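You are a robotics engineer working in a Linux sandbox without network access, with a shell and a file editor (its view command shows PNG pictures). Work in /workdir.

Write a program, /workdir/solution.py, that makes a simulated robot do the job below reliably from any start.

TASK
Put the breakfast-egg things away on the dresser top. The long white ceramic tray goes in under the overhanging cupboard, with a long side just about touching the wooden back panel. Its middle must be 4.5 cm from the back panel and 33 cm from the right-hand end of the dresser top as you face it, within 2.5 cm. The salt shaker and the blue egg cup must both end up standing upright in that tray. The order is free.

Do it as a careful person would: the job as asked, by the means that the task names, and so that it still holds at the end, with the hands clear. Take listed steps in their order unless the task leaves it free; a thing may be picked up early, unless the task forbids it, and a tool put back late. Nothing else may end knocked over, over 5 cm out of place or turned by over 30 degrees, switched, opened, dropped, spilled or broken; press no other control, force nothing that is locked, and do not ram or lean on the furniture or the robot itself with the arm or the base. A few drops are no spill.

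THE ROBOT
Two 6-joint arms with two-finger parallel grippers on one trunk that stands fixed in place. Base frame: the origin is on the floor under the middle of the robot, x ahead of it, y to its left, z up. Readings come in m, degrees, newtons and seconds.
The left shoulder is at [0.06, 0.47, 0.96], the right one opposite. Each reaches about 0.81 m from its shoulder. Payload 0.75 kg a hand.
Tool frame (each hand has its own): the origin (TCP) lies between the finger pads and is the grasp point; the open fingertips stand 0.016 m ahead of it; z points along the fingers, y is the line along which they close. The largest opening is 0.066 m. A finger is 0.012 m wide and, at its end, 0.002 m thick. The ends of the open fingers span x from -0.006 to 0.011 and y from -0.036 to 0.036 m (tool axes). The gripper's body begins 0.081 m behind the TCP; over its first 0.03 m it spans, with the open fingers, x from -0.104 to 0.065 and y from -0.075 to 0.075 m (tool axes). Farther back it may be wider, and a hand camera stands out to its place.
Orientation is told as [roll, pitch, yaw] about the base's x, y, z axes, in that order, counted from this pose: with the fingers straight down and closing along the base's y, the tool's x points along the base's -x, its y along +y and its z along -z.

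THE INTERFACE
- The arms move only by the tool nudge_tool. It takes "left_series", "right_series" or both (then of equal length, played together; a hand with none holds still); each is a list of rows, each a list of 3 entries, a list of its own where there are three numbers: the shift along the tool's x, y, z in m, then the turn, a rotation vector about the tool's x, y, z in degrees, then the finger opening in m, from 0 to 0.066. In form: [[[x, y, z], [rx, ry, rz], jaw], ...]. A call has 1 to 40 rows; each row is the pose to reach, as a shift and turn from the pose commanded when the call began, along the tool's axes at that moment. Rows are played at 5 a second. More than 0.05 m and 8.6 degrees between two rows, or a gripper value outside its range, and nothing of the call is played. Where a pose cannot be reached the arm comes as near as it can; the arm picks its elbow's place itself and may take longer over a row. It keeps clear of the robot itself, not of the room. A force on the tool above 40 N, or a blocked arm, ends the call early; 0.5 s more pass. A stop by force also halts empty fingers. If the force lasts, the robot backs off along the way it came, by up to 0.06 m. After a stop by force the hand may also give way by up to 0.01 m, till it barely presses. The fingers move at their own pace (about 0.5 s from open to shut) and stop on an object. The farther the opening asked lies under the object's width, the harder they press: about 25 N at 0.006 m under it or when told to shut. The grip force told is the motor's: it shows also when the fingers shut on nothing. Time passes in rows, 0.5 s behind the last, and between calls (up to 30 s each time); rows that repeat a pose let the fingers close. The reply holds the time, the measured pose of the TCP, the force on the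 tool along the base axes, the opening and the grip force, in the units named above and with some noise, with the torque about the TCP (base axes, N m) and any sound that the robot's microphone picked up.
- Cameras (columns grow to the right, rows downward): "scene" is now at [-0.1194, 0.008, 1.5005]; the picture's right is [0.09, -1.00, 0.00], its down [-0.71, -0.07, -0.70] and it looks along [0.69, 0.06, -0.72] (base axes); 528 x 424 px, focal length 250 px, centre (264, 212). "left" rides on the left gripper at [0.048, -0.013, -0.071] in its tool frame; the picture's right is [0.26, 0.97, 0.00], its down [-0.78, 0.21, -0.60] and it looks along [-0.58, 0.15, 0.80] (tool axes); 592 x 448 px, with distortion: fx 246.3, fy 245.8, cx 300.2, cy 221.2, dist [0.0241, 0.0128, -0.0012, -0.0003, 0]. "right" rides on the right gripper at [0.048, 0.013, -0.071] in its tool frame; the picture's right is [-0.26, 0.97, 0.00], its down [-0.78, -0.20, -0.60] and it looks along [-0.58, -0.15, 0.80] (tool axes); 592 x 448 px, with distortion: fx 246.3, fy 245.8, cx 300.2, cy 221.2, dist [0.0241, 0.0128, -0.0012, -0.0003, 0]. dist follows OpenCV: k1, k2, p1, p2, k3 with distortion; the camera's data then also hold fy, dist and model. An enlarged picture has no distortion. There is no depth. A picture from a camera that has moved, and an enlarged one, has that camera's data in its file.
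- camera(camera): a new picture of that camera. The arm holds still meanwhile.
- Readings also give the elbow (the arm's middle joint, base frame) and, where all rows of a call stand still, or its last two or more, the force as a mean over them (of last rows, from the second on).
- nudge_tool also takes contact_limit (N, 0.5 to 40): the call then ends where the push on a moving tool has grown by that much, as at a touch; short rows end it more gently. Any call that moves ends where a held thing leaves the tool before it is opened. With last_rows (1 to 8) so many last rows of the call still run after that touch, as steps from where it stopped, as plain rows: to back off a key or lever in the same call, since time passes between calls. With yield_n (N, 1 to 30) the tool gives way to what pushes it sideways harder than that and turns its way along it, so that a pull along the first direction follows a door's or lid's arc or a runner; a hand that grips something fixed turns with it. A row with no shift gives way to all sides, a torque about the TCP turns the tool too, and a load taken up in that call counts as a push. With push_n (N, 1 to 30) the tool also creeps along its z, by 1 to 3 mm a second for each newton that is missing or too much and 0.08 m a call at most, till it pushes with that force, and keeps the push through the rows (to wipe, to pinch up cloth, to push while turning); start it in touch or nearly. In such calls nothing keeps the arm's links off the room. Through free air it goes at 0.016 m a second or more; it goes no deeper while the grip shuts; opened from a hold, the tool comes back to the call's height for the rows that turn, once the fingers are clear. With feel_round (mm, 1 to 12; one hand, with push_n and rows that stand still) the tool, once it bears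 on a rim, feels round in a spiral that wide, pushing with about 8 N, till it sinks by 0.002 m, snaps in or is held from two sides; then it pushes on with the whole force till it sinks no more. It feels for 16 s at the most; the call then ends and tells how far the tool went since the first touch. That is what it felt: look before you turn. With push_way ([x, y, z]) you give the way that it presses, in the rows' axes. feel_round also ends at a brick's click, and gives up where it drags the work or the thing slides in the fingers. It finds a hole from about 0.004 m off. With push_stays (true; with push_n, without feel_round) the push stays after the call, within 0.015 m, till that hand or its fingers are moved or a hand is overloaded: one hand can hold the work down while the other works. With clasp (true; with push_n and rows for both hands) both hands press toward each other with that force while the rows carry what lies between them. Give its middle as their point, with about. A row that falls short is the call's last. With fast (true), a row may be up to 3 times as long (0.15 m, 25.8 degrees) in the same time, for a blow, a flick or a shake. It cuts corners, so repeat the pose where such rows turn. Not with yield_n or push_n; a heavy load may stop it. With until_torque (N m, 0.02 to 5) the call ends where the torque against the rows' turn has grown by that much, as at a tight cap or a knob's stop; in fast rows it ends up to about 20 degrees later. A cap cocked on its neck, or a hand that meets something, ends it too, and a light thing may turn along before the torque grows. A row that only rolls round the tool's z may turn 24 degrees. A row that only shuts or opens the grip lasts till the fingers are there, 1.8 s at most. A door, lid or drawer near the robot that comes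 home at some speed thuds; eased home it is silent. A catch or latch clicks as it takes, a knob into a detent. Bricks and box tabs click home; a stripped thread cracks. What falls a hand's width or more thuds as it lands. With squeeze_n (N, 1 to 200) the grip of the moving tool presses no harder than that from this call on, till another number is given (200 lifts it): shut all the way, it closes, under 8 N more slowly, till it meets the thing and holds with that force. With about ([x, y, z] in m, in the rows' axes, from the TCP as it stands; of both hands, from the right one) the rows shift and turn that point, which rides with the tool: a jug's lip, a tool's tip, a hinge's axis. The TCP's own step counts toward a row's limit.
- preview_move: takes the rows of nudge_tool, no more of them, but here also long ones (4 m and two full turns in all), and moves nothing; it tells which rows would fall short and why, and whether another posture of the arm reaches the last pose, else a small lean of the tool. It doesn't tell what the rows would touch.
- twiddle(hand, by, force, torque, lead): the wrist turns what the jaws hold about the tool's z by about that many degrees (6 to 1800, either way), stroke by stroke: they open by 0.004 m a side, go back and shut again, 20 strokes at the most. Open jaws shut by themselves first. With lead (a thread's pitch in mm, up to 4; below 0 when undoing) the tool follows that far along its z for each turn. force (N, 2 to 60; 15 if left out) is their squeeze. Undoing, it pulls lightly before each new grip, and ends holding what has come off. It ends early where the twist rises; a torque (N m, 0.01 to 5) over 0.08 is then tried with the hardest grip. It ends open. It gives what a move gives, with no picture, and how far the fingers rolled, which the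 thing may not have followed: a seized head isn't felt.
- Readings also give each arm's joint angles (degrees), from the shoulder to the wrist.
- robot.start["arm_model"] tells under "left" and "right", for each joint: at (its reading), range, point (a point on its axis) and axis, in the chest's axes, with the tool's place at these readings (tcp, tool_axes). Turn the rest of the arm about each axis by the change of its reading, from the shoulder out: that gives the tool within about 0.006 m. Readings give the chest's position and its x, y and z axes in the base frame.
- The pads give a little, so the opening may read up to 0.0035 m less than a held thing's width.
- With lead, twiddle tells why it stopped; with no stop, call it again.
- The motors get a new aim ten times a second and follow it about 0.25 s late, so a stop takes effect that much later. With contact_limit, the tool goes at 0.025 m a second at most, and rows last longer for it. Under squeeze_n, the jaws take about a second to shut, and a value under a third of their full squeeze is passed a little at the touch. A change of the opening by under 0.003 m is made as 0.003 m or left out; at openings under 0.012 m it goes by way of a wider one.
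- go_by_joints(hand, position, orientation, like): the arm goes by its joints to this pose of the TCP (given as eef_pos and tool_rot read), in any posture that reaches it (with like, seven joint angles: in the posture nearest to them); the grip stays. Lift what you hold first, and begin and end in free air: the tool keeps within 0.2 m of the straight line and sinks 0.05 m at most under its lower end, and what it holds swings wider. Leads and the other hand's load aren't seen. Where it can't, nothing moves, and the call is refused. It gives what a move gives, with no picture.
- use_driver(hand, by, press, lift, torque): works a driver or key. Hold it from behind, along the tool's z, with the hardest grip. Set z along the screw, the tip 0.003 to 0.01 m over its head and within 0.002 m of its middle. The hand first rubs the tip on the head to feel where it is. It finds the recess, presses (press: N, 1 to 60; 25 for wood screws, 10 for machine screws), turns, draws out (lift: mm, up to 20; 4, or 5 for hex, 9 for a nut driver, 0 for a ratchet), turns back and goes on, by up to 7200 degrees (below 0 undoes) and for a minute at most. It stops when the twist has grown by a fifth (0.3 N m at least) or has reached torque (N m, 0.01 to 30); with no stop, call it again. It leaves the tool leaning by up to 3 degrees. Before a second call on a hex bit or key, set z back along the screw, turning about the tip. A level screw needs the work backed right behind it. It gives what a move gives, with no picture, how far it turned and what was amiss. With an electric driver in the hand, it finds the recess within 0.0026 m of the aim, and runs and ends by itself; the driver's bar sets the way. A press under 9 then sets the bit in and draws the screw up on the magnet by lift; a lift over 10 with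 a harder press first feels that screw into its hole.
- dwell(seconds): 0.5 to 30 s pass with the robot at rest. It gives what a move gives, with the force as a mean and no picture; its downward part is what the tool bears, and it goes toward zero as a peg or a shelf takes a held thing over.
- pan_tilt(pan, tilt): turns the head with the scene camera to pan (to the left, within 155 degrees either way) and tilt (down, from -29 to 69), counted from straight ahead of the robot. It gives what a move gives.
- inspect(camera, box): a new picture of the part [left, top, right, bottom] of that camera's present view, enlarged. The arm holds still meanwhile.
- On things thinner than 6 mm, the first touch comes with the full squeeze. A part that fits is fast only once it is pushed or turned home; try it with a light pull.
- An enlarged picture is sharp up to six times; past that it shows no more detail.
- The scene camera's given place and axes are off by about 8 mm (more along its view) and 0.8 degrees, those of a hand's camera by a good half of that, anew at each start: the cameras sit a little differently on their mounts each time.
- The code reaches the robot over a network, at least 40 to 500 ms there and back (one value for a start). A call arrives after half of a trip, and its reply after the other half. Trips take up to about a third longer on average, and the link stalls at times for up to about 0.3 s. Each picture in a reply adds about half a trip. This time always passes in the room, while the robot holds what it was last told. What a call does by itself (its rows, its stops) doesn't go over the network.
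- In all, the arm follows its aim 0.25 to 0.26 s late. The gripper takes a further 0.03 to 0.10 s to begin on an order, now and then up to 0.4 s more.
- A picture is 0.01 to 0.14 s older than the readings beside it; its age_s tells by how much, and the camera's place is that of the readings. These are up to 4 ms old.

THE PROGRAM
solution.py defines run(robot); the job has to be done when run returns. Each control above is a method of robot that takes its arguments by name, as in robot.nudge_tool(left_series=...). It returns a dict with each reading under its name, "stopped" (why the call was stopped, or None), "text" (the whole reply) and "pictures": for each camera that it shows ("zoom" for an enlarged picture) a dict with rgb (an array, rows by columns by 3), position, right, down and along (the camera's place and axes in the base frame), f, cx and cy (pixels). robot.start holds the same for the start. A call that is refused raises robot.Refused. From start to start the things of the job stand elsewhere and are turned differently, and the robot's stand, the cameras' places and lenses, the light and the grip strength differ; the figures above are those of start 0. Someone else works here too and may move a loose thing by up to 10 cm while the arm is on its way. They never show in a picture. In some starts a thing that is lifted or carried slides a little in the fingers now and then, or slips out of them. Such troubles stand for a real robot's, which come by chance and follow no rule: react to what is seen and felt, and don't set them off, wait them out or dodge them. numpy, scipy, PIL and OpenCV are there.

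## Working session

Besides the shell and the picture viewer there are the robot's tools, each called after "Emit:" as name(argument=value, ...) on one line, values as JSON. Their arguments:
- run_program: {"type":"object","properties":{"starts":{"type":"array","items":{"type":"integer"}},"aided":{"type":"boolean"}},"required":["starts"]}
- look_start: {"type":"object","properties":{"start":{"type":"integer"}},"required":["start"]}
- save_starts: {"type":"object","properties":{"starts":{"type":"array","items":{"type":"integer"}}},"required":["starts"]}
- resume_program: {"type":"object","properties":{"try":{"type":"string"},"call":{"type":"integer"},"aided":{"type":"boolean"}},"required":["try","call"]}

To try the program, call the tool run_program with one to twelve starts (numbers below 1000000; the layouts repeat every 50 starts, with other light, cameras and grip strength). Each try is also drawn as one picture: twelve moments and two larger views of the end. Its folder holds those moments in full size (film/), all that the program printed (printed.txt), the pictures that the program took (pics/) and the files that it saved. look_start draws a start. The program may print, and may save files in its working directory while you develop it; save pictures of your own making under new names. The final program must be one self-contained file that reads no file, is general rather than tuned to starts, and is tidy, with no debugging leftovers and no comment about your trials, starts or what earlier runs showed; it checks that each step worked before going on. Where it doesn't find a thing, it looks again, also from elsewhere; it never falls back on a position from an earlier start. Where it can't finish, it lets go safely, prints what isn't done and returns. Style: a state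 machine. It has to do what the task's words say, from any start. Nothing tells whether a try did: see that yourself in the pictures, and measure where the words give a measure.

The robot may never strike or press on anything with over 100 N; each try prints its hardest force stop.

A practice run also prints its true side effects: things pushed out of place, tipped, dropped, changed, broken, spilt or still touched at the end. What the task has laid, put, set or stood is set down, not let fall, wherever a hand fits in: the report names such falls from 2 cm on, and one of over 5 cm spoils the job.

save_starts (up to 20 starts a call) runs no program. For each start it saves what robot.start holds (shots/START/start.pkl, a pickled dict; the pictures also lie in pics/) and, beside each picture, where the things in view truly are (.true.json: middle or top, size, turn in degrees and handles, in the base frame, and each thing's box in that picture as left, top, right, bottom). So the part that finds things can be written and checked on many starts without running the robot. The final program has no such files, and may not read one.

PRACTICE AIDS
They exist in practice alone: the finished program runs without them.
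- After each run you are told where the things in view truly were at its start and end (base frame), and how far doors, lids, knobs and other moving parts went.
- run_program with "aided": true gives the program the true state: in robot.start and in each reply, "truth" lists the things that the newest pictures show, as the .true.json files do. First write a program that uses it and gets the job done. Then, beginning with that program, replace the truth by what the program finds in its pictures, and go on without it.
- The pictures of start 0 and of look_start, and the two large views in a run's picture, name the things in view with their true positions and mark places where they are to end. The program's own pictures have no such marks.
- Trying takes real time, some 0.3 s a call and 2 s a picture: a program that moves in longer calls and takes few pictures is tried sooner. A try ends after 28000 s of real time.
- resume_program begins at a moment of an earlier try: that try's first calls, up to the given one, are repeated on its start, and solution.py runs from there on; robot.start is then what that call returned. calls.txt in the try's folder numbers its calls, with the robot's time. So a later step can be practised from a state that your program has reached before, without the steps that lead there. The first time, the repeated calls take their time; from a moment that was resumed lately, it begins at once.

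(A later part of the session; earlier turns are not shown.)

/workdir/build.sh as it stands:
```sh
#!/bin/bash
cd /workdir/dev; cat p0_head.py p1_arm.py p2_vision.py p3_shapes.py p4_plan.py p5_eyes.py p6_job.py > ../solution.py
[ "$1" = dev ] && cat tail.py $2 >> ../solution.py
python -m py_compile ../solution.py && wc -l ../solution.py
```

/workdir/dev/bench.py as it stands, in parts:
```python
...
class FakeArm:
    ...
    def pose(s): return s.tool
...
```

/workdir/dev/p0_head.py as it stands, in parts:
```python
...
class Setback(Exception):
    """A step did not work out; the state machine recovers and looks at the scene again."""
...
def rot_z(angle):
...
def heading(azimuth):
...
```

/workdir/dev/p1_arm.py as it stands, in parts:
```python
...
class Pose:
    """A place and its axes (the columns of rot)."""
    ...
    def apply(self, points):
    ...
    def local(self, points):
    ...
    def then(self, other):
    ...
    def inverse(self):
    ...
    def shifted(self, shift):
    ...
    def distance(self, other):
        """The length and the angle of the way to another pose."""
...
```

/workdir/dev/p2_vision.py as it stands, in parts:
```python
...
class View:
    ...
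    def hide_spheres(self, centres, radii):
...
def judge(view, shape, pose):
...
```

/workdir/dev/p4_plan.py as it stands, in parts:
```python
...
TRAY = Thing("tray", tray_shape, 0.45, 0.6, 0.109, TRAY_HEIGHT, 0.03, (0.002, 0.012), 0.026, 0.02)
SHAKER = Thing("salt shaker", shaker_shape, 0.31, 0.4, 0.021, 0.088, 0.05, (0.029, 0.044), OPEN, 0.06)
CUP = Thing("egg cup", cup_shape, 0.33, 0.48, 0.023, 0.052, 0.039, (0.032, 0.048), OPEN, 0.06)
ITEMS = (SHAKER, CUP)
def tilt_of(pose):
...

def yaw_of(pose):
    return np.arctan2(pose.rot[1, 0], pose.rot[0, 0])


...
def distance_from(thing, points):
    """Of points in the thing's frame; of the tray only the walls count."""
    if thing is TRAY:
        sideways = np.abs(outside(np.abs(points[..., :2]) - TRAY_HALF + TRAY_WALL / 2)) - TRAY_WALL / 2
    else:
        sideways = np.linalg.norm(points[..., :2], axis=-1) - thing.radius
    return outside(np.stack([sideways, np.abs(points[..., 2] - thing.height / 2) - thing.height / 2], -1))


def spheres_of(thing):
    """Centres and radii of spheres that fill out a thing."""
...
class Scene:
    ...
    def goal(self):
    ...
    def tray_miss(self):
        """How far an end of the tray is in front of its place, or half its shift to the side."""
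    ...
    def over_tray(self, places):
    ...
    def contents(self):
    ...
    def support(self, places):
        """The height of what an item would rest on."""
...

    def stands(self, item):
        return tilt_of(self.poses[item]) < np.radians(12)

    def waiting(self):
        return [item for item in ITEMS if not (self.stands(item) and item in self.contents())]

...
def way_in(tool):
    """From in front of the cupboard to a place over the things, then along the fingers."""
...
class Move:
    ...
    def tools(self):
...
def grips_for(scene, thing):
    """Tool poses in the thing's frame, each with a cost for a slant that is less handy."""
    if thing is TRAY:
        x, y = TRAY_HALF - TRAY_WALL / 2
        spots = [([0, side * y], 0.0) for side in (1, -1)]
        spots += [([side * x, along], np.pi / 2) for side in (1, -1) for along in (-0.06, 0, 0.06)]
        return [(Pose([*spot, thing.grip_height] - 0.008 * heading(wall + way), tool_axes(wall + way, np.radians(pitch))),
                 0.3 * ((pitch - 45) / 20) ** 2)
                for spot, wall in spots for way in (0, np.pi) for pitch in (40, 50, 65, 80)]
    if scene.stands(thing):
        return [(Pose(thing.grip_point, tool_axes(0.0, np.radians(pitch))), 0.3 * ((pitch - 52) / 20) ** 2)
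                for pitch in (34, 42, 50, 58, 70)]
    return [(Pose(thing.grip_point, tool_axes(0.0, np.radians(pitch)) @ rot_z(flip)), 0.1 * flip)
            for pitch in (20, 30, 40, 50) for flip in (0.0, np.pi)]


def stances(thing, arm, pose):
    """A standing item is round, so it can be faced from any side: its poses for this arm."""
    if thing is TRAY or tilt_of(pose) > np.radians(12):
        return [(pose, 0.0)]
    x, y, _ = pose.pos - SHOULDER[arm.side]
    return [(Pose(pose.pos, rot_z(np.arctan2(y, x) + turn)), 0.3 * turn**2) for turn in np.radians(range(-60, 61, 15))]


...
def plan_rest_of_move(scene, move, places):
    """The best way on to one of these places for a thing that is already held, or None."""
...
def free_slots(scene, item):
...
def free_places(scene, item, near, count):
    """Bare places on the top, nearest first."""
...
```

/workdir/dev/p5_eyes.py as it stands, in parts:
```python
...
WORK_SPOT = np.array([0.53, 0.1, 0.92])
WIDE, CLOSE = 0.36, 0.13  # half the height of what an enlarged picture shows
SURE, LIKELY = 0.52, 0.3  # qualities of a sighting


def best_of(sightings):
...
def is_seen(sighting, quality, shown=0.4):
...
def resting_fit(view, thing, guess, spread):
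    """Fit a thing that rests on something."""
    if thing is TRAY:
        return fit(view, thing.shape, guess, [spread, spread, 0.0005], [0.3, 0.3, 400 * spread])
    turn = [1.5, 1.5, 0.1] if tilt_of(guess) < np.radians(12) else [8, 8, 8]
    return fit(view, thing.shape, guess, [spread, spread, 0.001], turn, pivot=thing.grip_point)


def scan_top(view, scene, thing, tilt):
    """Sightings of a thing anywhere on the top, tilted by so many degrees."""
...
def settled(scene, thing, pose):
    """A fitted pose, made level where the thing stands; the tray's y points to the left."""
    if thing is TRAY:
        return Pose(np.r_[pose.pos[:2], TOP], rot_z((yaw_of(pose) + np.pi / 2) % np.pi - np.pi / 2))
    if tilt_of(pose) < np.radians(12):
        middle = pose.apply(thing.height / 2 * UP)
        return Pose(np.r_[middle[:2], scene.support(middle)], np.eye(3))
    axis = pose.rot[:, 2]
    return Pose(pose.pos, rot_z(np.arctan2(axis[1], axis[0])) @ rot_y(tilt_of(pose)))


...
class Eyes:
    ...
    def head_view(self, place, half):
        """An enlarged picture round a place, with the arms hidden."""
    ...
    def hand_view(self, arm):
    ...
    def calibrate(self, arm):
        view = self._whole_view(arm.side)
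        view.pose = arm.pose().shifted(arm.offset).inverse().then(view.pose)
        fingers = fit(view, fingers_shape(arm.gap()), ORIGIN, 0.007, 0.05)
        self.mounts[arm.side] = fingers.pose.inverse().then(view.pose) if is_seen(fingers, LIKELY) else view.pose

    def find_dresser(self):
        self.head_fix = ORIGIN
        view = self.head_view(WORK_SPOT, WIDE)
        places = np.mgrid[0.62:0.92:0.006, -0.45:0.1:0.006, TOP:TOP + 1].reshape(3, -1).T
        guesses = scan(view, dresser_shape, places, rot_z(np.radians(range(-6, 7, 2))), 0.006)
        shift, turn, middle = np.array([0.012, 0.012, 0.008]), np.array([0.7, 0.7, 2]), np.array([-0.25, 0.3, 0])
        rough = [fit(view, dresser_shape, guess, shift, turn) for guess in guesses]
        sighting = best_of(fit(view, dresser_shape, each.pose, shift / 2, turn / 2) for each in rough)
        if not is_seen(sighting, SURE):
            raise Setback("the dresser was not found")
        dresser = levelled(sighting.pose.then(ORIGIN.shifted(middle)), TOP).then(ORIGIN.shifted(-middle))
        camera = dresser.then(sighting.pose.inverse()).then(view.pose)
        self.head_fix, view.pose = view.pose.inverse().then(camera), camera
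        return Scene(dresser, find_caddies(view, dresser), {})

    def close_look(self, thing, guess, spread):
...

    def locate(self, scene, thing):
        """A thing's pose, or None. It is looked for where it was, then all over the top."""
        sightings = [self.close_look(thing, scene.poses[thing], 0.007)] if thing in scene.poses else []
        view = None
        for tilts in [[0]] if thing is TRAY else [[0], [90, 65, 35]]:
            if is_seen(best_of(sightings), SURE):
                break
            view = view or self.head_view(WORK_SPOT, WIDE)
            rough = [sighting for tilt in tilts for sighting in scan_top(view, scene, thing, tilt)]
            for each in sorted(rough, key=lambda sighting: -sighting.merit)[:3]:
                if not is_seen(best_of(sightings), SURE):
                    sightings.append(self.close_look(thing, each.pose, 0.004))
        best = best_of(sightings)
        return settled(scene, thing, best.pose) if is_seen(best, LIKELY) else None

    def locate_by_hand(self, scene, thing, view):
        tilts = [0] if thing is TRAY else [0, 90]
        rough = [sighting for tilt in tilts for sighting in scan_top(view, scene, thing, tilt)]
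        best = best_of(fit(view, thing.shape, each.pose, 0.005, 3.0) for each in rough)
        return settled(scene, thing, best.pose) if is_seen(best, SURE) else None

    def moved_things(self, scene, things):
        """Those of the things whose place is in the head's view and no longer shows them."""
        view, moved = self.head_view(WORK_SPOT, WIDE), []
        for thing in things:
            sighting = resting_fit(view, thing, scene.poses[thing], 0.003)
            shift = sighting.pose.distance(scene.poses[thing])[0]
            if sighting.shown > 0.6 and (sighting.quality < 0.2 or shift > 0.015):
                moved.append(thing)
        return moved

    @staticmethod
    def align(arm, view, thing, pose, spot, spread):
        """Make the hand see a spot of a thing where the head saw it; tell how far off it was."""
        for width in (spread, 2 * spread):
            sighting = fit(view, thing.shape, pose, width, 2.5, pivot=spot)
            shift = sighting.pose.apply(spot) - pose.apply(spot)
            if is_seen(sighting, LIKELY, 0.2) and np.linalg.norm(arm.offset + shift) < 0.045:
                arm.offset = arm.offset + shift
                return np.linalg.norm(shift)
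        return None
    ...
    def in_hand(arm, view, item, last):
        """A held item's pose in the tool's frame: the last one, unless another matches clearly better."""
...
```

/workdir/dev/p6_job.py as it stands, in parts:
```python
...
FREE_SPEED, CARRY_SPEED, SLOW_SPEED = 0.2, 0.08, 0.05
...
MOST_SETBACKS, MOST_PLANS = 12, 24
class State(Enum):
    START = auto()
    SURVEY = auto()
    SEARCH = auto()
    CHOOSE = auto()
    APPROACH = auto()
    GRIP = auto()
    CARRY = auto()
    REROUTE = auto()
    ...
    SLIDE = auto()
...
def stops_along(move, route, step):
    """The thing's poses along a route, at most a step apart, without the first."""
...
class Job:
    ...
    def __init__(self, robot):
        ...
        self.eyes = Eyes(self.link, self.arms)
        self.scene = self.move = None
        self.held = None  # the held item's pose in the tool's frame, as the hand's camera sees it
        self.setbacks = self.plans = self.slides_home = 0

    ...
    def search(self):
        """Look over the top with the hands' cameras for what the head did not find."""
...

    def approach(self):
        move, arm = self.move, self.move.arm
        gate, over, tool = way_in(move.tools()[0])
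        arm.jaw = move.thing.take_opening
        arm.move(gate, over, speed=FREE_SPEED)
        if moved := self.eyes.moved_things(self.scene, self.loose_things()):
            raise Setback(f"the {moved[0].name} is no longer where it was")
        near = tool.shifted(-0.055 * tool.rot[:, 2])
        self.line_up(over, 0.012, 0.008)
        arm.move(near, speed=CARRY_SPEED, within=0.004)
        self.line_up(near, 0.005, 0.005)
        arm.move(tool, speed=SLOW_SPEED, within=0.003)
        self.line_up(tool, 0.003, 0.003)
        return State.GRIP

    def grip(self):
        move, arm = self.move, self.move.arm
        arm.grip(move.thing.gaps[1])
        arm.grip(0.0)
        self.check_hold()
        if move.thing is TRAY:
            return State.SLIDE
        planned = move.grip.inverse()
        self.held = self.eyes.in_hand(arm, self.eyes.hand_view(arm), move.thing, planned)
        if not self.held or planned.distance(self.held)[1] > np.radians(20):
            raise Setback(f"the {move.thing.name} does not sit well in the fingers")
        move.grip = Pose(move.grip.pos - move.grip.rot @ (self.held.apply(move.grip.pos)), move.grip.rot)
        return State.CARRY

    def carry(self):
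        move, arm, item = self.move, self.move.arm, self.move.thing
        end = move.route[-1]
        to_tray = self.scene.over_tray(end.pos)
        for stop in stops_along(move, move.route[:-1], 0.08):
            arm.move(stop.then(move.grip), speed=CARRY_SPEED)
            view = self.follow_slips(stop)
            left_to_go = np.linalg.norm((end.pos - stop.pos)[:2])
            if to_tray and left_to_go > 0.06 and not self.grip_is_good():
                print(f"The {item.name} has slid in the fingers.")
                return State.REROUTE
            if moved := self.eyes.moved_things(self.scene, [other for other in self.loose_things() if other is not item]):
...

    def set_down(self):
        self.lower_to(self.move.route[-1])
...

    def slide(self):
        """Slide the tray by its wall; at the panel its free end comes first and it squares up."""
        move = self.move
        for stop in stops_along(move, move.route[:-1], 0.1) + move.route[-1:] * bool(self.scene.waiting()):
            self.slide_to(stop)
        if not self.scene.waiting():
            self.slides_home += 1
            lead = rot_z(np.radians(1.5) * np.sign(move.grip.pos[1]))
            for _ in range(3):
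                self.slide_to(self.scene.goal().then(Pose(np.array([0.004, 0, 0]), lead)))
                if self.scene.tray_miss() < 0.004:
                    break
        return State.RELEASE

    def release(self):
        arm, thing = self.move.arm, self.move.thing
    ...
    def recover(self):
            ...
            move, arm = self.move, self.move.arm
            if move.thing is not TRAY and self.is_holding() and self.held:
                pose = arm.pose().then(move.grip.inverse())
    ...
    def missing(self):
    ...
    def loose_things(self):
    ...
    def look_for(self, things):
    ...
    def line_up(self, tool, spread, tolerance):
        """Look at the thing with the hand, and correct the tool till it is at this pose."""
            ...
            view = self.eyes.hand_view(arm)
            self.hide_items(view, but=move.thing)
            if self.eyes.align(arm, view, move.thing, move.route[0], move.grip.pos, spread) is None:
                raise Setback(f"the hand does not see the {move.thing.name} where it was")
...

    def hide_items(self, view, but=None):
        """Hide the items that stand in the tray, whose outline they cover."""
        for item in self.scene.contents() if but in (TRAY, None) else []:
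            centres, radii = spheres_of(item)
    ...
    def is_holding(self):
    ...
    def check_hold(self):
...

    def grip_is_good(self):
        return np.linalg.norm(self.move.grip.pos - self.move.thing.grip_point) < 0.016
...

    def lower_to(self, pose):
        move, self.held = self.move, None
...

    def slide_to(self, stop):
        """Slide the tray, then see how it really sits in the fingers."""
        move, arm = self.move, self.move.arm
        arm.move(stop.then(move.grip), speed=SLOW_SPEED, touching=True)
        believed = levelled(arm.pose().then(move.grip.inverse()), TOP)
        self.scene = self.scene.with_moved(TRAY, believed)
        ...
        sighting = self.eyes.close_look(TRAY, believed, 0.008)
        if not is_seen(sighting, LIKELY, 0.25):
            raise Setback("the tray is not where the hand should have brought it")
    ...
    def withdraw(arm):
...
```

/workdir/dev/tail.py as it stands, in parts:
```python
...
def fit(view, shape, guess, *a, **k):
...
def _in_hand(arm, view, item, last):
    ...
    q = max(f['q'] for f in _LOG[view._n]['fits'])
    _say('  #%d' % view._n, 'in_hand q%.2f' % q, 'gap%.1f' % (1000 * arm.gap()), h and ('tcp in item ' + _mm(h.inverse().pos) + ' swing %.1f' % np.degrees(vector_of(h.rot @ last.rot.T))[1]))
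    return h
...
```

```bash
cd /workdir; python - <<'E'
def sub(f,a,b):
    s=open(f).read(); assert s.count(a)==1,(f,a,s.count(a)); open(f,'w').write(s.replace(a,b))
def between(f,a,b,new):
    s=open(f).read(); i=s.index(a); j=s.index(b,i); open(f,'w').write(s[:i]+new+s[j:])
f='/workdir/dev/p4_plan.py'
sub(f,'shaker_shape, 0.31, 0.4,','shaker_shape, 0.29, 0.42,')
sub(f,'cup_shape, 0.33, 0.48,','cup_shape, 0.35, 0.47,')
sub(f,'0.008 * heading(wall + way)','0.02 * heading(wall + way)')
sub(f,'for pitch in (40, 50, 65, 80)]','for pitch in (37, 50, 65, 80)]')
f='/workdir/dev/p5_eyes.py'
sub(f,'''SURE, LIKELY = 0.52, 0.3  # qualities of a sighting
''','')
sub(f,'is_seen(fingers, LIKELY)','is_seen(fingers, 0.3)')
sub(f,'''is_seen(sighting, SURE):
            raise Setback("the dresser''','''is_seen(sighting, 0.52):
            raise Setback("the dresser''')
sub(f,'''    if thing is TRAY:
        yaws = range(-90, 90, 10)
    else:
        yaws = range(0, 360, 15) if tilt else [0]
        places[:, 2] = scene.support(places) + thing.radius * np.sin(np.radians(tilt))
    rots''','''    if 0 < tilt < 90:  # only the tray's wall can prop an item up
        places = places[distance_from(TRAY, scene.poses[TRAY].local(places)) < thing.height]
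    if thing is TRAY:
        yaws = range(-90, 90, 10)
    else:
        yaws = range(0, 360, 15) if tilt else [0]
        places[:, 2] = scene.support(places) + thing.radius * np.sin(np.radians(tilt))
    rots''')
between(f,'    def locate(self','    @staticmethod\n    def in_hand','''    def locate(self, scene, thing):
        """A thing's pose, or None. It is looked for where it was, then all over the top."""
        sightings = []
        for guess in self._guesses(scene, thing):
            sighting = self.close_look(thing, guess, 0.007)
            sightings.append(replace(sighting, merit=sighting.merit + 0.05 * is_upright(sighting.pose)))
            if is_seen(sighting, thing.sure) and is_upright(sighting.pose):
                break
        best = best_of(sightings)
        return settled(scene, thing, best.pose) if is_seen(best, thing.likely, 0.3) else None

    def _guesses(self, scene, thing):
        if thing in scene.poses:
            yield scene.poses[thing]
        view = self.head_view(WORK_SPOT, WIDE)
        for tilts in [[0]] if thing is TRAY else [[0], [90, 65] if TRAY in scene.poses else [90]]:
            rough = [sighting for tilt in tilts for sighting in scan_top(view, scene, thing, tilt)]
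            yield from [sighting.pose for sighting in sorted(rough, key=lambda sighting: -sighting.merit)[:3]]

    def locate_by_hand(self, scene, thing, view):
        rough = [sighting for tilt in ([0] if thing is TRAY else [0, 90]) for sighting in scan_top(view, scene, thing, tilt)]
        best = best_of(fit(view, thing.shape, each.pose, 0.005, 3.0) for each in rough)
        return settled(scene, thing, best.pose) if is_seen(best, thing.sure) else None

    def moved_things(self, scene, things):
        """Those of the things whose place is in the head's view and no longer shows them."""
        view, moved = self.head_view(WORK_SPOT, WIDE), []
        for thing in things:
            sighting = resting_fit(view, thing, scene.poses[thing], 0.012 if thing is TRAY else 0.003)
            shift = sighting.pose.distance(scene.poses[thing])[0]
            if sighting.shown > 0.55 and (sighting.quality < thing.likely or shift > 0.012):
                moved.append(thing)
        return moved

    @staticmethod
    def align(arm, view, thing, pose, spot, spread):
        """Make the hand see a spot of a thing where the head saw it; tell whether it was there."""
        sighting = fit(view, thing.shape, pose, spread, 2.5, pivot=spot)
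        if not is_seen(sighting, thing.sure, 0.2):
            sighting = best_of([sighting, fit(view, thing.shape, pose, 2 * spread, 2.5, pivot=spot)])
        offset = arm.offset + sighting.pose.apply(spot) - pose.apply(spot)
        if is_seen(sighting, thing.likely, 0.15) and np.linalg.norm(offset) < 0.05:
            arm.offset = offset
            return True
        return False

''')
sub(f,'if tilt_of(guess) < np.radians(12) else','if is_upright(guess) else')
sub(f,'if tilt_of(pose) < np.radians(12):','if is_upright(pose):')
f='/workdir/dev/p4_plan.py'
sub(f,'def yaw_of(pose):','''def is_upright(pose):
    return tilt_of(pose) < np.radians(12)


def yaw_of(pose):''')
sub(f,'''    def stands(self, item):
        return tilt_of(self.poses[item]) < np.radians(12)

''','')
sub(f,'self.stands(item) and','is_upright(self.poses[item]) and')
sub(f,'if scene.stands(thing):','if is_upright(scene.poses[thing]):')
sub(f,'tilt_of(pose) > np.radians(12)','not is_upright(pose)')
f='/workdir/dev/p6_job.py'
sub(f,'''    GRIP = auto()
''','''    CONFIRM = auto()
    GRIP = auto()
''')
sub(f,'''        self.setbacks = self.plans''','''        self.trusted_offset = None  # that of the moving arm before it came near the thing
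        self.slot_in_doubt = False
        self.setbacks = self.plans''')
between(f,'    def approach(self','    def set_down(self','''    def approach(self):
        move, arm = self.move, self.move.arm
        gate, over, tool = way_in(move.tools()[0])
        self.trusted_offset, arm.jaw = arm.offset, move.thing.take_opening
        arm.move(gate, over, speed=FREE_SPEED)
        if moved := self.eyes.moved_things(self.scene, self.loose_things()):
            raise Setback(f"the {moved[0].name} is no longer where it was")
        self.line_up(over, 0.012, 0.008)
        if np.linalg.norm(arm.offset - self.trusted_offset) > 0.025:
            return State.CONFIRM
        near = tool.shifted(-0.055 * tool.rot[:, 2])
        arm.move(near, speed=CARRY_SPEED, within=0.004)
        self.line_up(near, 0.005, 0.005)
        arm.move(tool, speed=SLOW_SPEED, within=0.003)
        self.line_up(tool, 0.003, 0.003)
        return State.GRIP

    def confirm(self):
        """The hand saw the thing well away from its place: let the head tell whether it was moved."""
        self.withdraw(self.move.arm)
        if self.eyes.moved_things(self.scene, [self.move.thing]):
            self.move.arm.offset = self.trusted_offset
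        self.move = None
        return State.SURVEY

    def grip(self):
        move, arm = self.move, self.move.arm
        arm.grip(move.thing.gaps[1])
        arm.grip(0.0)
        self.check_hold()
        if move.thing is TRAY:
            return State.SLIDE
        planned = move.grip.inverse()
        held = self.eyes.in_hand(arm, self.eyes.hand_view(arm), move.thing, planned)
        if planned.distance(held)[1] > np.radians(20):
            raise Setback(f"the {move.thing.name} does not sit well in the fingers")
        move.grip = move.grip.shifted(-move.grip.rot @ held.apply(move.grip.pos))
        self.held, self.slot_in_doubt = held, False
        return State.CARRY

    def carry(self):
        move, arm, item = self.move, self.move.arm, self.move.thing
        end = move.route[-1]
        for stop in stops_along(move, move.route[:-1], 0.08):
            arm.move(stop.then(move.grip), speed=CARRY_SPEED)
            self.check_hold()
            view = self.eyes.hand_view(arm)
            if self.has_slipped(view):
                print(f"The {item.name} has slid in the fingers.")
                return State.REROUTE
            if moved := self.eyes.moved_things(self.scene, [other for other in self.loose_things() if other is not item]):
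                print(f"The {moved[0].name} is no longer where it was.")
                return State.REROUTE
            if self.scene.over_tray(end.pos) and np.linalg.norm(end.pos - stop.pos) < 0.11:
                self.sight_slot(view, end)
        if self.slot_in_doubt and self.scene.over_tray(end.pos):
            print("The hand does not see the tray where it was.")
            return State.REROUTE
        arm.move(move.route[-2].then(move.grip), speed=SLOW_SPEED, within=0.003)
        return State.SET_DOWN

    def reroute(self):
        """Find the held item a new way: into the tray if all is well, else to a bare place."""
        move, item = self.move, self.move.thing
        self.plans += 1
        if self.plans > MOST_PLANS:
            raise Setback("too many changes of plan")
        self.look_for([thing for thing in (TRAY, *ITEMS) if thing is not item])
        here = move.arm.pose().pos
        choices = [free_places(self.scene, item, self.scene.poses[item].pos, 10)]
        if not (self.slot_in_doubt or self.missing()):
            firm = np.linalg.norm(move.grip.pos - item.grip_point) < 0.016
            slots = [slot for slot in free_slots(self.scene, item) if firm or np.linalg.norm(slot.pos - here) < 0.12]
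            choices = [slots, free_places(self.scene, item, here, 3), *choices]
        for places in choices:
            if rest := plan_rest_of_move(self.scene, move, places):
                self.move = rest
                return State.CARRY
        raise Setback(f"no place for the {item.name} was found")

''')
between(f,'    def slide(self','    def release(self','''    def slide(self):
        """Slide the tray by its wall. Its free end trails, so at the panel that end is made to lead."""
        move, home = self.move, not self.scene.waiting()
        for stop in stops_along(move, move.route[:-1] if home else move.route, 0.1):
            self.slide_to(stop, touching=False)
        self.slides_home += home
        for _ in range(3 * home):
            lead = Pose(np.array([0.001, 0, 0]), rot_z(np.radians(1.0) * np.sign(move.grip.pos[1])))
            self.slide_to(self.scene.goal().then(lead), touching=True)
            if self.scene.tray_miss() < 0.004:
                break
        return State.RELEASE

''')
sub(f,'''            self.move = None
        for arm in self.arms:''','''            self.move, self.held, arm.offset = None, None, self.trusted_offset
        for arm in self.arms:''')
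sub(f,'if move.thing is not TRAY and self.is_holding() and self.held:','if self.held and self.is_holding():')
sub(f,'''            if self.eyes.align(arm, view, move.thing, move.route[0], move.grip.pos, spread) is None:''','''            if not self.eyes.align(arm, view, move.thing, move.route[0], move.grip.pos, spread):''')
sub(f,'''            self.hide_items(view, but=move.thing)
''','''            if move.thing is TRAY:
                self.hide_contents(view)
''')
sub(f,'''    def hide_items(self, view, but=None):
        """Hide the items that stand in the tray, whose outline they cover."""
        for item in self.scene.contents() if but in (TRAY, None) else []:''','''    def hide_contents(self, view):
        """Hide the items in the tray, which cover some of its outline."""
        for item in self.scene.contents():''')
between(f,'    def grip_is_good(self','    def lower_to(self','''    def has_slipped(self, view):
        """Look at the held item, and take note where it has moved in the fingers."""
        move = self.move
        held = self.eyes.in_hand(move.arm, view, move.thing, self.held)
        shift = np.linalg.norm(held.apply(move.thing.grip_point) - self.held.apply(move.thing.grip_point))
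        if shift < 0.004 and self.held.distance(held)[1] < np.radians(7):
            return False
        move.grip, self.held = move.grip.then(self.held).then(held.inverse()), held
        return True

    def sight_slot(self, view, slot):
        arm, tray = self.move.arm, self.scene.poses[TRAY]
        centres, radii = spheres_of(self.move.thing)
        view.hide_spheres(arm.pose().then(self.held).apply(centres), radii + 0.003)
        self.hide_contents(view)
        if judge(view, TRAY.shape, tray).shown > 0.22:
            self.slot_in_doubt = not self.eyes.align(arm, view, TRAY, tray, tray.local(slot.pos), 0.008)

''')
sub(f,'def slide_to(self, stop):','def slide_to(self, stop, touching):')
sub(f,'speed=SLOW_SPEED, touching=True)\n        believed','speed=SLOW_SPEED, touching=touching)\n        believed')
sub(f,'is_seen(sighting, LIKELY, 0.25)','is_seen(sighting, TRAY.likely, 0.25)')
sub('/workdir/dev/tail.py',"""h and ('tcp in item '""","""'same' if h is last else ('tcp in item '""")
E
./build.sh dev
cat > /workdir/res.py <<'E'
import sys,glob,re
for d in sorted(glob.glob('/workdir/runs/%s*'%sys.argv[1]),key=lambda s:int(s.split('start')[-1])):
    T=open(d+'/dev.txt').read().split('\n'); out=[]
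    for l in T:
        m=re.search(r'PLAN (\S+).*?/(\w) p(\d+)',l)
        if m: out.append('%s/%s%s'%(m.group(1)[:3],m.group(2),m.group(3)))
        for w in('CONFIRM','REROUTE','SEARCH','SETBACK','GIVE_UP'):
            if w in l: out.append(w)
    q=lambda pat:min([float(x) for x in re.findall(pat+r' q(\S+)','\n'.join(T))],default=0)
    F=max(sum(float(x)**2 for x in m.split(','))**.5 for m in re.findall(r'F \[(.*)\]','\n'.join(T)))
    print(d.split('/')[-1],' '.join(out),'| minq al t%.2f s%.2f c%.2f held%.2f cal%.2f F%.0f'%(q('align tray'),q('align shaker'),q('align cup'),q('in_hand'),q('calibrate <l'),F))
E
```

```text
1480 ../solution.py
```

Emit:
run_program(starts=[8,18,4,6,7,9,15,19], aided=true)

```text
start 8: the program ran to its end; ended at 240 s after 193 calls; force stops 0; side effects: none; picture: runs/011_start8/film.png
truly, at the start (base frame, m): boiled potato dish middle [0.586, 0.192, 0.902], turned 0.0 degrees; dresser top top [0.536, 0.45, 0.89], turned -90.0 degrees; salt shaker middle [0.397, -0.108, 0.934], turned 120.0 degrees; egg cup middle [0.55, -0.033, 0.916], turned 24.0 degrees; right dresser drawer middle [0.476, 0.15, 0.774], slid to 0.0 (shut 0.0, open 0.272); wine glass middle [0.601, 0.183, 1.334], turned -103.0 degrees; wine glass middle [0.601, 0.292, 1.334], turned -104.0 degrees; wine glass middle [0.598, 0.082, 1.334], turned -77.0 degrees; wine glass middle [0.598, 0.39, 1.334], turned -95.0 degrees; wine glass middle [0.602, -0.018, 1.334], turned -81.0 degrees; tea caddy lid middle [0.647, 0.519, 0.995], turned to -0.0 degrees (shut 0.0, open 100.0); tea caddy middle [0.65, 0.519, 0.94], turned -90.0 degrees
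truly, at the end (base frame, m): boiled potato dish middle [0.722, 0.154, 0.902], turned 1.0 degrees; dresser top top [0.536, 0.45, 0.89], turned -90.0 degrees; salt shaker middle [0.73, 0.171, 0.939], turned 139.0 degrees; egg cup middle [0.727, 0.102, 0.921], turned 23.0 degrees; tea caddy lid middle [0.647, 0.519, 0.995], turned to -0.0 degrees (shut 0.0, open 100.0); pasta caddy lid middle [0.647, 0.669, 1.015], turned to -0.0 degrees (shut 0.0, open 100.0); green coffee cup middle [0.591, 0.61, 1.292], turned -91.0 degrees; tea caddy middle [0.65, 0.519, 0.94], turned -90.0 degrees; left dresser drawer middle [0.476, 0.75, 0.774], slid to 0.0 (shut 0.0, open 0.272); pasta caddy middle [0.65, 0.669, 0.95], turned -90.0 degrees; wine glass middle [0.598, 0.39, 1.334], turned -95.0 degrees
truly, parts that move: right dresser drawer slides from 0 (shut) to 272 (open) mm: 0 at the start, 0 to 0 on the way, 0 at the end; tea caddy lid turns from 0 (shut) to 100 (open) degrees: -0 at the start, -0 to -0 on the way, -0 at the end; pasta caddy lid turns from 0 (shut) to 100 (open) degrees: -0 at the start, -0 to -0 on the way, -0 at the end; left dresser drawer slides from 0 (shut) to 272 (open) mm: 0 at the start, 0 to 0 on the way, 0 at the end
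APPROACH: the hand does not see the tray where it was
APPROACH: the hand does not see the tray where it was
APPROACH: the hand does not see the tray where it was
APPROACH: the hand does not see the tray where it was
APPROACH: the hand does not see the tray where it was
The tray is in its place, with the salt shaker and the egg cup standing in it.

start 18: the program ran to its end; ended at 136 s after 121 calls; force stops 0; side effects: none; picture: runs/011_start18/film.png
truly, at the start (base frame, m): boiled potato dish middle [0.45, 0.189, 0.902], turned 0.0 degrees; dresser top top [0.536, 0.4, 0.89], turned -90.0 degrees; salt shaker middle [0.455, -0.04, 0.934], turned -106.0 degrees; egg cup middle [0.377, -0.152, 0.916], turned 161.0 degrees; right dresser drawer middle [0.476, 0.1, 0.774], slid to 0.0 (shut 0.0, open 0.272); tea caddy lid middle [0.581, 0.43, 0.995], turned to -0.0 degrees (shut 0.0, open 100.0); wine glass middle [0.601, 0.133, 1.334], turned -103.0 degrees; wine glass middle [0.601, 0.242, 1.334], turned -104.0 degrees; wine glass middle [0.602, -0.068, 1.334], turned -81.0 degrees; wine glass middle [0.598, 0.032, 1.334], turned -77.0 degrees; tea caddy middle [0.584, 0.43, 0.94], turned -90.0 degrees; wine glass middle [0.598, 0.34, 1.334], turned -95.0 degrees
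truly, at the end (base frame, m): boiled potato dish middle [0.45, 0.189, 0.902], turned 0.0 degrees; dresser top top [0.536, 0.4, 0.89], turned -90.0 degrees; salt shaker middle [0.449, 0.127, 0.939], turned -140.0 degrees; egg cup middle [0.457, 0.217, 0.921], turned -156.0 degrees; pasta caddy lid middle [0.581, 0.58, 1.015], turned to -0.0 degrees (shut 0.0, open 100.0); tea caddy lid middle [0.581, 0.43, 0.995], turned to -0.0 degrees (shut 0.0, open 100.0); pasta caddy middle [0.584, 0.58, 0.95], turned -90.0 degrees; tea caddy middle [0.584, 0.43, 0.94], turned -90.0 degrees; green coffee cup middle [0.591, 0.56, 1.292], turned -91.0 degrees; sugar caddy lid middle [0.581, 0.73, 0.995], turned to -0.0 degrees (shut 0.0, open 100.0); sugar caddy middle [0.584, 0.73, 0.94], turned -90.0 degrees; left dresser drawer middle [0.476, 0.7, 0.774], slid to 0.0 (shut 0.0, open 0.272)
truly, parts that move: right dresser drawer slides from 0 (shut) to 272 (open) mm: 0 at the start, 0 to 0 on the way, 0 at the end; tea caddy lid turns from 0 (shut) to 100 (open) degrees: -0 at the start, -0 to -0 on the way, -0 at the end; pasta caddy lid turns from 0 (shut) to 100 (open) degrees: -0 at the start, -0 to -0 on the way, -0 at the end; sugar caddy lid turns from 0 (shut) to 100 (open) degrees: -0 at the start, -0 to -0 on the way, -0 at the end; left dresser drawer slides from 0 (shut) to 272 (open) mm: 0 at the start, 0 to 0 on the way, 0 at the end
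CHOOSE: no safe move was found
CHOOSE: no safe move was found
CHOOSE: no safe move was found
CHOOSE: no safe move was found
CHOOSE: no safe move was found
CHOOSE: no safe move was found
CHOOSE: no safe move was found
CHOOSE: no safe move was found
CHOOSE: no safe move was found
CHOOSE: no safe move was found
CHOOSE: no safe move was found
CHOOSE: no safe move was found
Not done: the tray is not in its place.

start 4: the program ran to its end; ended at 254 s after 189 calls; force stops 0; side effects: none; picture: runs/011_start4/film.png
truly, at the start (base frame, m): boiled potato dish middle [0.362, 0.025, 0.902], turned 0.0 degrees; dresser top top [0.536, 0.4, 0.89], turned -90.0 degrees; salt shaker middle [0.51, -0.035, 0.934], turned 90.0 degrees; egg cup middle [0.47, -0.116, 0.916], turned -11.0 degrees; right dresser drawer middle [0.476, 0.1, 0.774], slid to 0.0 (shut 0.0, open 0.272); wine glass middle [0.601, 0.133, 1.334], turned -103.0 degrees; wine glass middle [0.601, 0.242, 1.334], turned -104.0 degrees; wine glass middle [0.598, 0.032, 1.334], turned -77.0 degrees; tea caddy lid middle [0.609, 0.43, 0.995], turned to -0.0 degrees (shut 0.0, open 100.0); wine glass middle [0.602, -0.068, 1.334], turned -81.0 degrees; wine glass middle [0.598, 0.34, 1.334], turned -95.0 degrees; tea caddy middle [0.612, 0.43, 0.94], turned -90.0 degrees
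truly, at the end (base frame, m): boiled potato dish middle [0.362, 0.025, 0.902], turned 0.0 degrees; dresser top top [0.536, 0.4, 0.89], turned -90.0 degrees; salt shaker middle [0.366, -0.03, 0.939], turned 91.0 degrees; egg cup middle [0.369, 0.065, 0.921], turned -39.0 degrees; pasta caddy lid middle [0.609, 0.58, 1.015], turned to -0.0 degrees (shut 0.0, open 100.0); tea caddy lid middle [0.609, 0.43, 0.995], turned to -0.0 degrees (shut 0.0, open 100.0); pasta caddy middle [0.612, 0.58, 0.95], turned -90.0 degrees; green coffee cup middle [0.591, 0.56, 1.292], turned -91.0 degrees; tea caddy middle [0.612, 0.43, 0.94], turned -90.0 degrees; left dresser drawer middle [0.476, 0.7, 0.774], slid to 0.0 (shut 0.0, open 0.272); sugar caddy lid middle [0.609, 0.73, 0.995], turned to -0.0 degrees (shut 0.0, open 100.0); sugar caddy middle [0.612, 0.73, 0.94], turned -90.0 degrees
truly, parts that move: right dresser drawer slides from 0 (shut) to 272 (open) mm: 0 at the start, 0 to 0 on the way, 0 at the end; tea caddy lid turns from 0 (shut) to 100 (open) degrees: -0 at the start, -0 to -0 on the way, -0 at the end; pasta caddy lid turns from 0 (shut) to 100 (open) degrees: -0 at the start, -0 to -0 on the way, -0 at the end; left dresser drawer slides from 0 (shut) to 272 (open) mm: 0 at the start, 0 to 0 on the way, 0 at the end; sugar caddy lid turns from 0 (shut) to 100 (open) degrees: -0 at the start, -0 to -0 on the way, -0 at the end
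The egg cup has slid in the fingers.
The salt shaker has slid in the fingers.
CARRY: the right arm was stopped in row 5 (right hand): the held thing left the tool; the commanded pose is now the measured one
CHOOSE: no safe move was found
CHOOSE: no safe move was found
CHOOSE: no safe move was found
CHOOSE: no safe move was found
CHOOSE: no safe move was found
CHOOSE: no safe move was found
CHOOSE: no safe move was found
CHOOSE: no safe move was found
CHOOSE: no safe move was found
CHOOSE: no safe move was found
CHOOSE: no safe move was found
Not done: the tray is not in its place.

start 6: the program ran to its end; ended at 173 s after 105 calls; force stops 0; side effects: none; picture: runs/011_start6/film.png
truly, at the start (base frame, m): boiled potato dish middle [0.453, 0.193, 0.902], turned 0.0 degrees; dresser top top [0.536, 0.4, 0.89], turned -90.0 degrees; salt shaker middle [0.403, 0.039, 0.934], turned -46.0 degrees; egg cup middle [0.453, -0.075, 0.916], turned 53.0 degrees; right dresser drawer middle [0.476, 0.1, 0.774], slid to 0.0 (shut 0.0, open 0.272); tea caddy lid middle [0.58, 0.43, 0.995], turned to -0.0 degrees (shut 0.0, open 100.0); wine glass middle [0.601, 0.242, 1.334], turned -104.0 degrees; wine glass middle [0.601, 0.133, 1.334], turned -103.0 degrees; wine glass middle [0.602, -0.068, 1.334], turned -81.0 degrees; wine glass middle [0.598, 0.032, 1.334], turned -77.0 degrees; tea caddy middle [0.583, 0.43, 0.94], turned -90.0 degrees; wine glass middle [0.598, 0.34, 1.334], turned -95.0 degrees
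truly, at the end (base frame, m): boiled potato dish middle [0.723, 0.105, 0.902], turned 0.0 degrees; dresser top top [0.536, 0.4, 0.89], turned -90.0 degrees; salt shaker middle [0.724, 0.131, 0.939], turned -27.0 degrees; egg cup middle [0.723, 0.049, 0.921], turned 127.0 degrees; pasta caddy lid middle [0.58, 0.58, 1.015], turned to -0.0 degrees (shut 0.0, open 100.0); tea caddy lid middle [0.58, 0.43, 0.995], turned to -0.0 degrees (shut 0.0, open 100.0); pasta caddy middle [0.583, 0.58, 0.95], turned -90.0 degrees; tea caddy middle [0.583, 0.43, 0.94], turned -90.0 degrees; sugar caddy lid middle [0.58, 0.73, 0.995], turned to -0.0 degrees (shut 0.0, open 100.0); green coffee cup middle [0.591, 0.56, 1.292], turned -91.0 degrees; left dresser drawer middle [0.476, 0.7, 0.774], slid to 0.0 (shut 0.0, open 0.272); sugar caddy middle [0.583, 0.73, 0.94], turned -90.0 degrees
truly, parts that move: right dresser drawer slides from 0 (shut) to 272 (open) mm: 0 at the start, 0 to 0 on the way, 0 at the end; tea caddy lid turns from 0 (shut) to 100 (open) degrees: -0 at the start, -0 to -0 on the way, -0 at the end; pasta caddy lid turns from 0 (shut) to 100 (open) degrees: -0 at the start, -0 to -0 on the way, -0 at the end; sugar caddy lid turns from 0 (shut) to 100 (open) degrees: -0 at the start, -0 to -0 on the way, -0 at the end; left dresser drawer slides from 0 (shut) to 272 (open) mm: 0 at the start, 0 to 0 on the way, 0 at the end
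The tray is in its place, with the salt shaker and the egg cup standing in it.

start 7: the program ran to its end; ended at 181 s after 153 calls; force stops 0; side effects: none; picture: runs/011_start7/film.png
truly, at the start (base frame, m): boiled potato dish middle [0.399, 0.194, 0.902], turned 0.0 degrees; dresser top top [0.536, 0.4, 0.89], turned -90.0 degrees; salt shaker middle [0.392, -0.083, 0.934], turned -73.0 degrees; egg cup middle [0.523, -0.089, 0.916], turned -100.0 degrees; wine glass middle [0.601, 0.132, 1.334], turned -103.0 degrees; wine glass middle [0.601, 0.242, 1.334], turned -104.0 degrees; right dresser drawer middle [0.476, 0.1, 0.774], slid to 0.0 (shut 0.0, open 0.272); wine glass middle [0.598, 0.032, 1.334], turned -77.0 degrees; wine glass middle [0.598, 0.34, 1.334], turned -95.0 degrees; wine glass middle [0.602, -0.068, 1.334], turned -81.0 degrees; tea caddy lid middle [0.647, 0.407, 0.995], turned to -0.0 degrees (shut 0.0, open 100.0)
truly, at the end (base frame, m): boiled potato dish middle [0.713, 0.103, 0.902], turned -4.0 degrees; dresser top top [0.536, 0.4, 0.89], turned -90.0 degrees; salt shaker middle [0.721, 0.135, 0.939], turned -53.0 degrees; egg cup middle [0.707, 0.05, 0.921], turned -68.0 degrees; pasta caddy lid middle [0.647, 0.557, 1.015], turned to -0.0 degrees (shut 0.0, open 100.0); green coffee cup middle [0.592, 0.56, 1.292], turned -91.0 degrees; tea caddy lid middle [0.647, 0.407, 0.995], turned to -0.0 degrees (shut 0.0, open 100.0); pasta caddy middle [0.65, 0.557, 0.95], turned -90.0 degrees; tea caddy middle [0.65, 0.407, 0.94], turned -90.0 degrees; left dresser drawer middle [0.476, 0.7, 0.774], slid to 0.0 (shut 0.0, open 0.272); sugar caddy lid middle [0.648, 0.707, 0.995], turned to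 -0.0 degrees (shut 0.0, open 100.0); wine glass middle [0.598, 0.34, 1.334], turned -95.0 degrees
truly, parts that move: right dresser drawer slides from 0 (shut) to 272 (open) mm: 0 at the start, 0 to 0 on the way, 0 at the end; tea caddy lid turns from 0 (shut) to 100 (open) degrees: -0 at the start, -0 to -0 on the way, -0 at the end; left dresser drawer slides from 0 (shut) to 272 (open) mm: 0 at the start, 0 to 0 on the way, 0 at the end; sugar caddy lid turns from 0 (shut) to 100 (open) degrees: -0 at the start, -0 to -0 on the way, -0 at the end; pasta caddy lid turns from 0 (shut) to 100 (open) degrees: -0 at the start, -0 to -0 on the way, -0 at the end
CHOOSE: no safe move was found
CHOOSE: no safe move was found
CHOOSE: no safe move was found
CHOOSE: no safe move was found
CHOOSE: no safe move was found
CHOOSE: no safe move was found
CHOOSE: no safe move was found
CHOOSE: no safe move was found
CHOOSE: no safe move was found
CHOOSE: no safe move was found
CHOOSE: no safe move was found
CHOOSE: no safe move was found

start 9: the program ran to its end; ended at 147 s after 102 calls; force stops 0; side effects: none; picture: runs/011_start9/film.png
truly, at the start (base frame, m): boiled potato dish middle [0.489, 0.057, 0.902], turned 0.0 degrees; dresser top top [0.536, 0.4, 0.89], turned -90.0 degrees; salt shaker middle [0.365, -0.003, 0.934], turned 62.0 degrees; egg cup middle [0.472, -0.088, 0.916], turned -15.0 degrees; right dresser drawer middle [0.476, 0.1, 0.774], slid to 0.0 (shut 0.0, open 0.272); wine glass middle [0.601, 0.132, 1.334], turned -103.0 degrees; wine glass middle [0.601, 0.242, 1.334], turned -104.0 degrees; tea caddy lid middle [0.647, 0.366, 0.995], turned to -0.0 degrees (shut 0.0, open 100.0); wine glass middle [0.598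, 0.032, 1.334], turned -77.0 degrees; wine glass middle [0.598, 0.34, 1.334], turned -95.0 degrees; wine glass middle [0.602, -0.068, 1.334], turned -81.0 degrees; tea caddy middle [0.65, 0.366, 0.94], turned -90.0 degrees
truly, at the end (base frame, m): boiled potato dish middle [0.722, 0.108, 0.902], turned 1.0 degrees; dresser top top [0.536, 0.4, 0.89], turned -90.0 degrees; salt shaker middle [0.724, 0.131, 0.939], turned 78.0 degrees; egg cup middle [0.721, 0.048, 0.921], turned -25.0 degrees; pasta caddy lid middle [0.647, 0.516, 1.015], turned to -0.0 degrees (shut 0.0, open 100.0); green coffee cup middle [0.592, 0.56, 1.292], turned -91.0 degrees; left dresser drawer middle [0.476, 0.7, 0.774], slid to 0.0 (shut 0.0, open 0.272); pasta caddy middle [0.65, 0.516, 0.95], turned -90.0 degrees; sugar caddy lid middle [0.648, 0.666, 0.995], turned to -0.0 degrees (shut 0.0, open 100.0); tea caddy lid middle [0.647, 0.366, 0.995], turned to -0.0 degrees (shut 0.0, open 100.0); sugar caddy middle [0.65, 0.666, 0.94], turned -90.0 degrees; tea caddy middle [0.65, 0.366, 0.94], turned -90.0 degrees
truly, parts that move: right dresser drawer slides from 0 (shut) to 272 (open) mm: 0 at the start, 0 to 0 on the way, 0 at the end; tea caddy lid turns from 0 (shut) to 100 (open) degrees: -0 at the start, -0 to -0 on the way, -0 at the end; pasta caddy lid turns from 0 (shut) to 100 (open) degrees: -0 at the start, -0 to -0 on the way, -0 at the end; left dresser drawer slides from 0 (shut) to 272 (open) mm: 0 at the start, 0 to 0 on the way, 0 at the end; sugar caddy lid turns from 0 (shut) to 100 (open) degrees: -0 at the start, -0 to -0 on the way, -0 at the end
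The tray is in its place, with the salt shaker and the egg cup standing in it.

start 15: the program ran to its end; ended at 330 s after 232 calls; force stops 0; side effects: egg cup tipped; picture: runs/011_start15/film.png
truly, at the start (base frame, m): boiled potato dish middle [0.61, 0.17, 0.902], turned 0.0 degrees; dresser top top [0.536, 0.45, 0.89], turned -90.0 degrees; salt shaker middle [0.461, -0.071, 0.934], turned 2.0 degrees; egg cup middle [0.575, -0.101, 0.916], turned 173.0 degrees; left dresser drawer middle [0.476, 0.75, 0.774], slid to 0.0 (shut 0.0, open 0.272); green coffee cup middle [0.591, 0.61, 1.292], turned -91.0 degrees; saucer middle [0.634, 0.749, 1.274], turned -93.0 degrees; saucer middle [0.634, 0.749, 1.281], turned -93.0 degrees; saucer middle [0.634, 0.749, 1.288], turned -93.0 degrees; saucer middle [0.634, 0.749, 1.295], turned -93.0 degrees; wine glass middle [0.602, -0.018, 1.334], turned -81.0 degrees; sugar caddy lid middle [0.689, 0.78, 0.995], turned to -0.0 degrees (shut 0.0, open 100.0); pasta caddy lid middle [0.689, 0.63, 1.015], turned to -0.0 degrees (shut 0.0, open 100.0); right dresser drawer middle [0.476, 0.15, 0.774], slid to 0.0 (shut 0.0, open 0.272); wine glass middle [0.598, 0.082, 1.334], turned -77.0 degrees; sugar caddy middle [0.692, 0.78, 0.94], turned -90.0 degrees
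truly, at the end (base frame, m): boiled potato dish middle [0.447, 0.089, 0.902], turned -1.0 degrees; dresser top top [0.536, 0.45, 0.89], turned -90.0 degrees; salt shaker middle [0.446, 0.115, 0.939], turned 26.0 degrees; egg cup middle [0.446, 0.017, 0.916], turned 88.0 degrees; green coffee cup middle [0.591, 0.61, 1.292], turned -91.0 degrees; tea caddy lid middle [0.689, 0.48, 0.995], turned to -0.0 degrees (shut 0.0, open 100.0); wine glass middle [0.598, 0.39, 1.334], turned -95.0 degrees; pasta caddy lid middle [0.689, 0.63, 1.015], turned to -0.0 degrees (shut 0.0, open 100.0); left dresser drawer middle [0.476, 0.75, 0.774], slid to 0.0 (shut 0.0, open 0.272); tea caddy middle [0.692, 0.48, 0.94], turned -90.0 degrees
truly, parts that move: left dresser drawer slides from 0 (shut) to 272 (open) mm: 0 at the start, 0 to 0 on the way, 0 at the end; sugar caddy lid turns from 0 (shut) to 100 (open) degrees: -0 at the start, -0 to -0 on the way, -0 at the end; pasta caddy lid turns from 0 (shut) to 100 (open) degrees: -0 at the start, -0 to -0 on the way, -0 at the end; right dresser drawer slides from 0 (shut) to 272 (open) mm: 0 at the start, 0 to 0 on the way, 0 at the end; tea caddy lid turns from 0 (shut) to 100 (open) degrees: -0 at the start, -0 to -0 on the way, -0 at the end
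CHOOSE: no safe move was found
CHOOSE: no safe move was found
CHOOSE: no safe move was found
CHOOSE: no safe move was found
CHOOSE: no safe move was found
CHOOSE: no safe move was found
CHOOSE: no safe move was found
CHOOSE: no safe move was found
CHOOSE: no safe move was found
CHOOSE: no safe move was found
CHOOSE: no safe move was found
CHOOSE: no safe move was found
Not done: the egg cup does not stand in the tray.
Not done: the tray is not in its place.

start 19: the program ran to its end; ended at 429 s after 263 calls; force stops 0; side effects: none; picture: runs/011_start19/film.png
truly, at the start (base frame, m): boiled potato dish middle [0.579, 0.081, 0.902], turned 0.0 degrees; dresser top top [0.536, 0.4, 0.89], turned -90.0 degrees; salt shaker middle [0.51, -0.066, 0.934], turned -36.0 degrees; egg cup middle [0.565, -0.15, 0.916], turned 32.0 degrees; right dresser drawer middle [0.476, 0.1, 0.774], slid to 0.0 (shut 0.0, open 0.272); wine glass middle [0.601, 0.132, 1.334], turned -103.0 degrees; wine glass middle [0.602, -0.068, 1.334], turned -81.0 degrees; wine glass middle [0.598, 0.032, 1.334], turned -77.0 degrees; wine glass middle [0.601, 0.242, 1.334], turned -104.0 degrees
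truly, at the end (base frame, m): boiled potato dish middle [0.579, 0.081, 0.902], turned 0.0 degrees; dresser top top [0.536, 0.4, 0.89], turned -90.0 degrees; salt shaker middle [0.584, 0.107, 0.939], turned -36.0 degrees; egg cup middle [0.602, -0.106, 0.916], turned 37.0 degrees; green coffee cup middle [0.592, 0.56, 1.292], turned -91.0 degrees; left dresser drawer middle [0.476, 0.7, 0.774], slid to 0.0 (shut 0.0, open 0.272); tea caddy lid middle [0.68, 0.43, 0.995], turned to -0.0 degrees (shut 0.0, open 100.0); pasta caddy lid middle [0.68, 0.58, 1.015], turned to -0.0 degrees (shut 0.0, open 100.0); tea caddy middle [0.683, 0.43, 0.94], turned -90.0 degrees; wine glass middle [0.598, 0.34, 1.334], turned -95.0 degrees; pasta caddy middle [0.683, 0.58, 0.95], turned -90.0 degrees
truly, parts that move: right dresser drawer slides from 0 (shut) to 272 (open) mm: 0 at the start, 0 to 0 on the way, 0 at the end; left dresser drawer slides from 0 (shut) to 272 (open) mm: 0 at the start, 0 to 0 on the way, 0 at the end; pasta caddy lid turns from 0 (shut) to 100 (open) degrees: -0 at the start, -0 to -0 on the way, -0 at the end; tea caddy lid turns from 0 (shut) to 100 (open) degrees: -0 at the start, -0 to -0 on the way, -0 at the end
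The egg cup is no longer where it was.
APPROACH: the hand does not see the egg cup where it was
APPROACH: the hand does not see the egg cup where it was
APPROACH: the hand does not see the egg cup where it was
APPROACH: the hand does not see the egg cup where it was
APPROACH: the hand does not see the egg cup where it was
APPROACH: the hand does not see the egg cup where it was
APPROACH: the hand does not see the egg cup where it was
APPROACH: the hand does not see the egg cup where it was
APPROACH: the hand does not see the egg cup where it was
APPROACH: the hand does not see the egg cup where it was
APPROACH: the hand does not see the egg cup where it was
APPROACH: the hand does not see the egg cup where it was
Not done: the egg cup does not stand in the tray.
Not done: the tray is not in its place.
```

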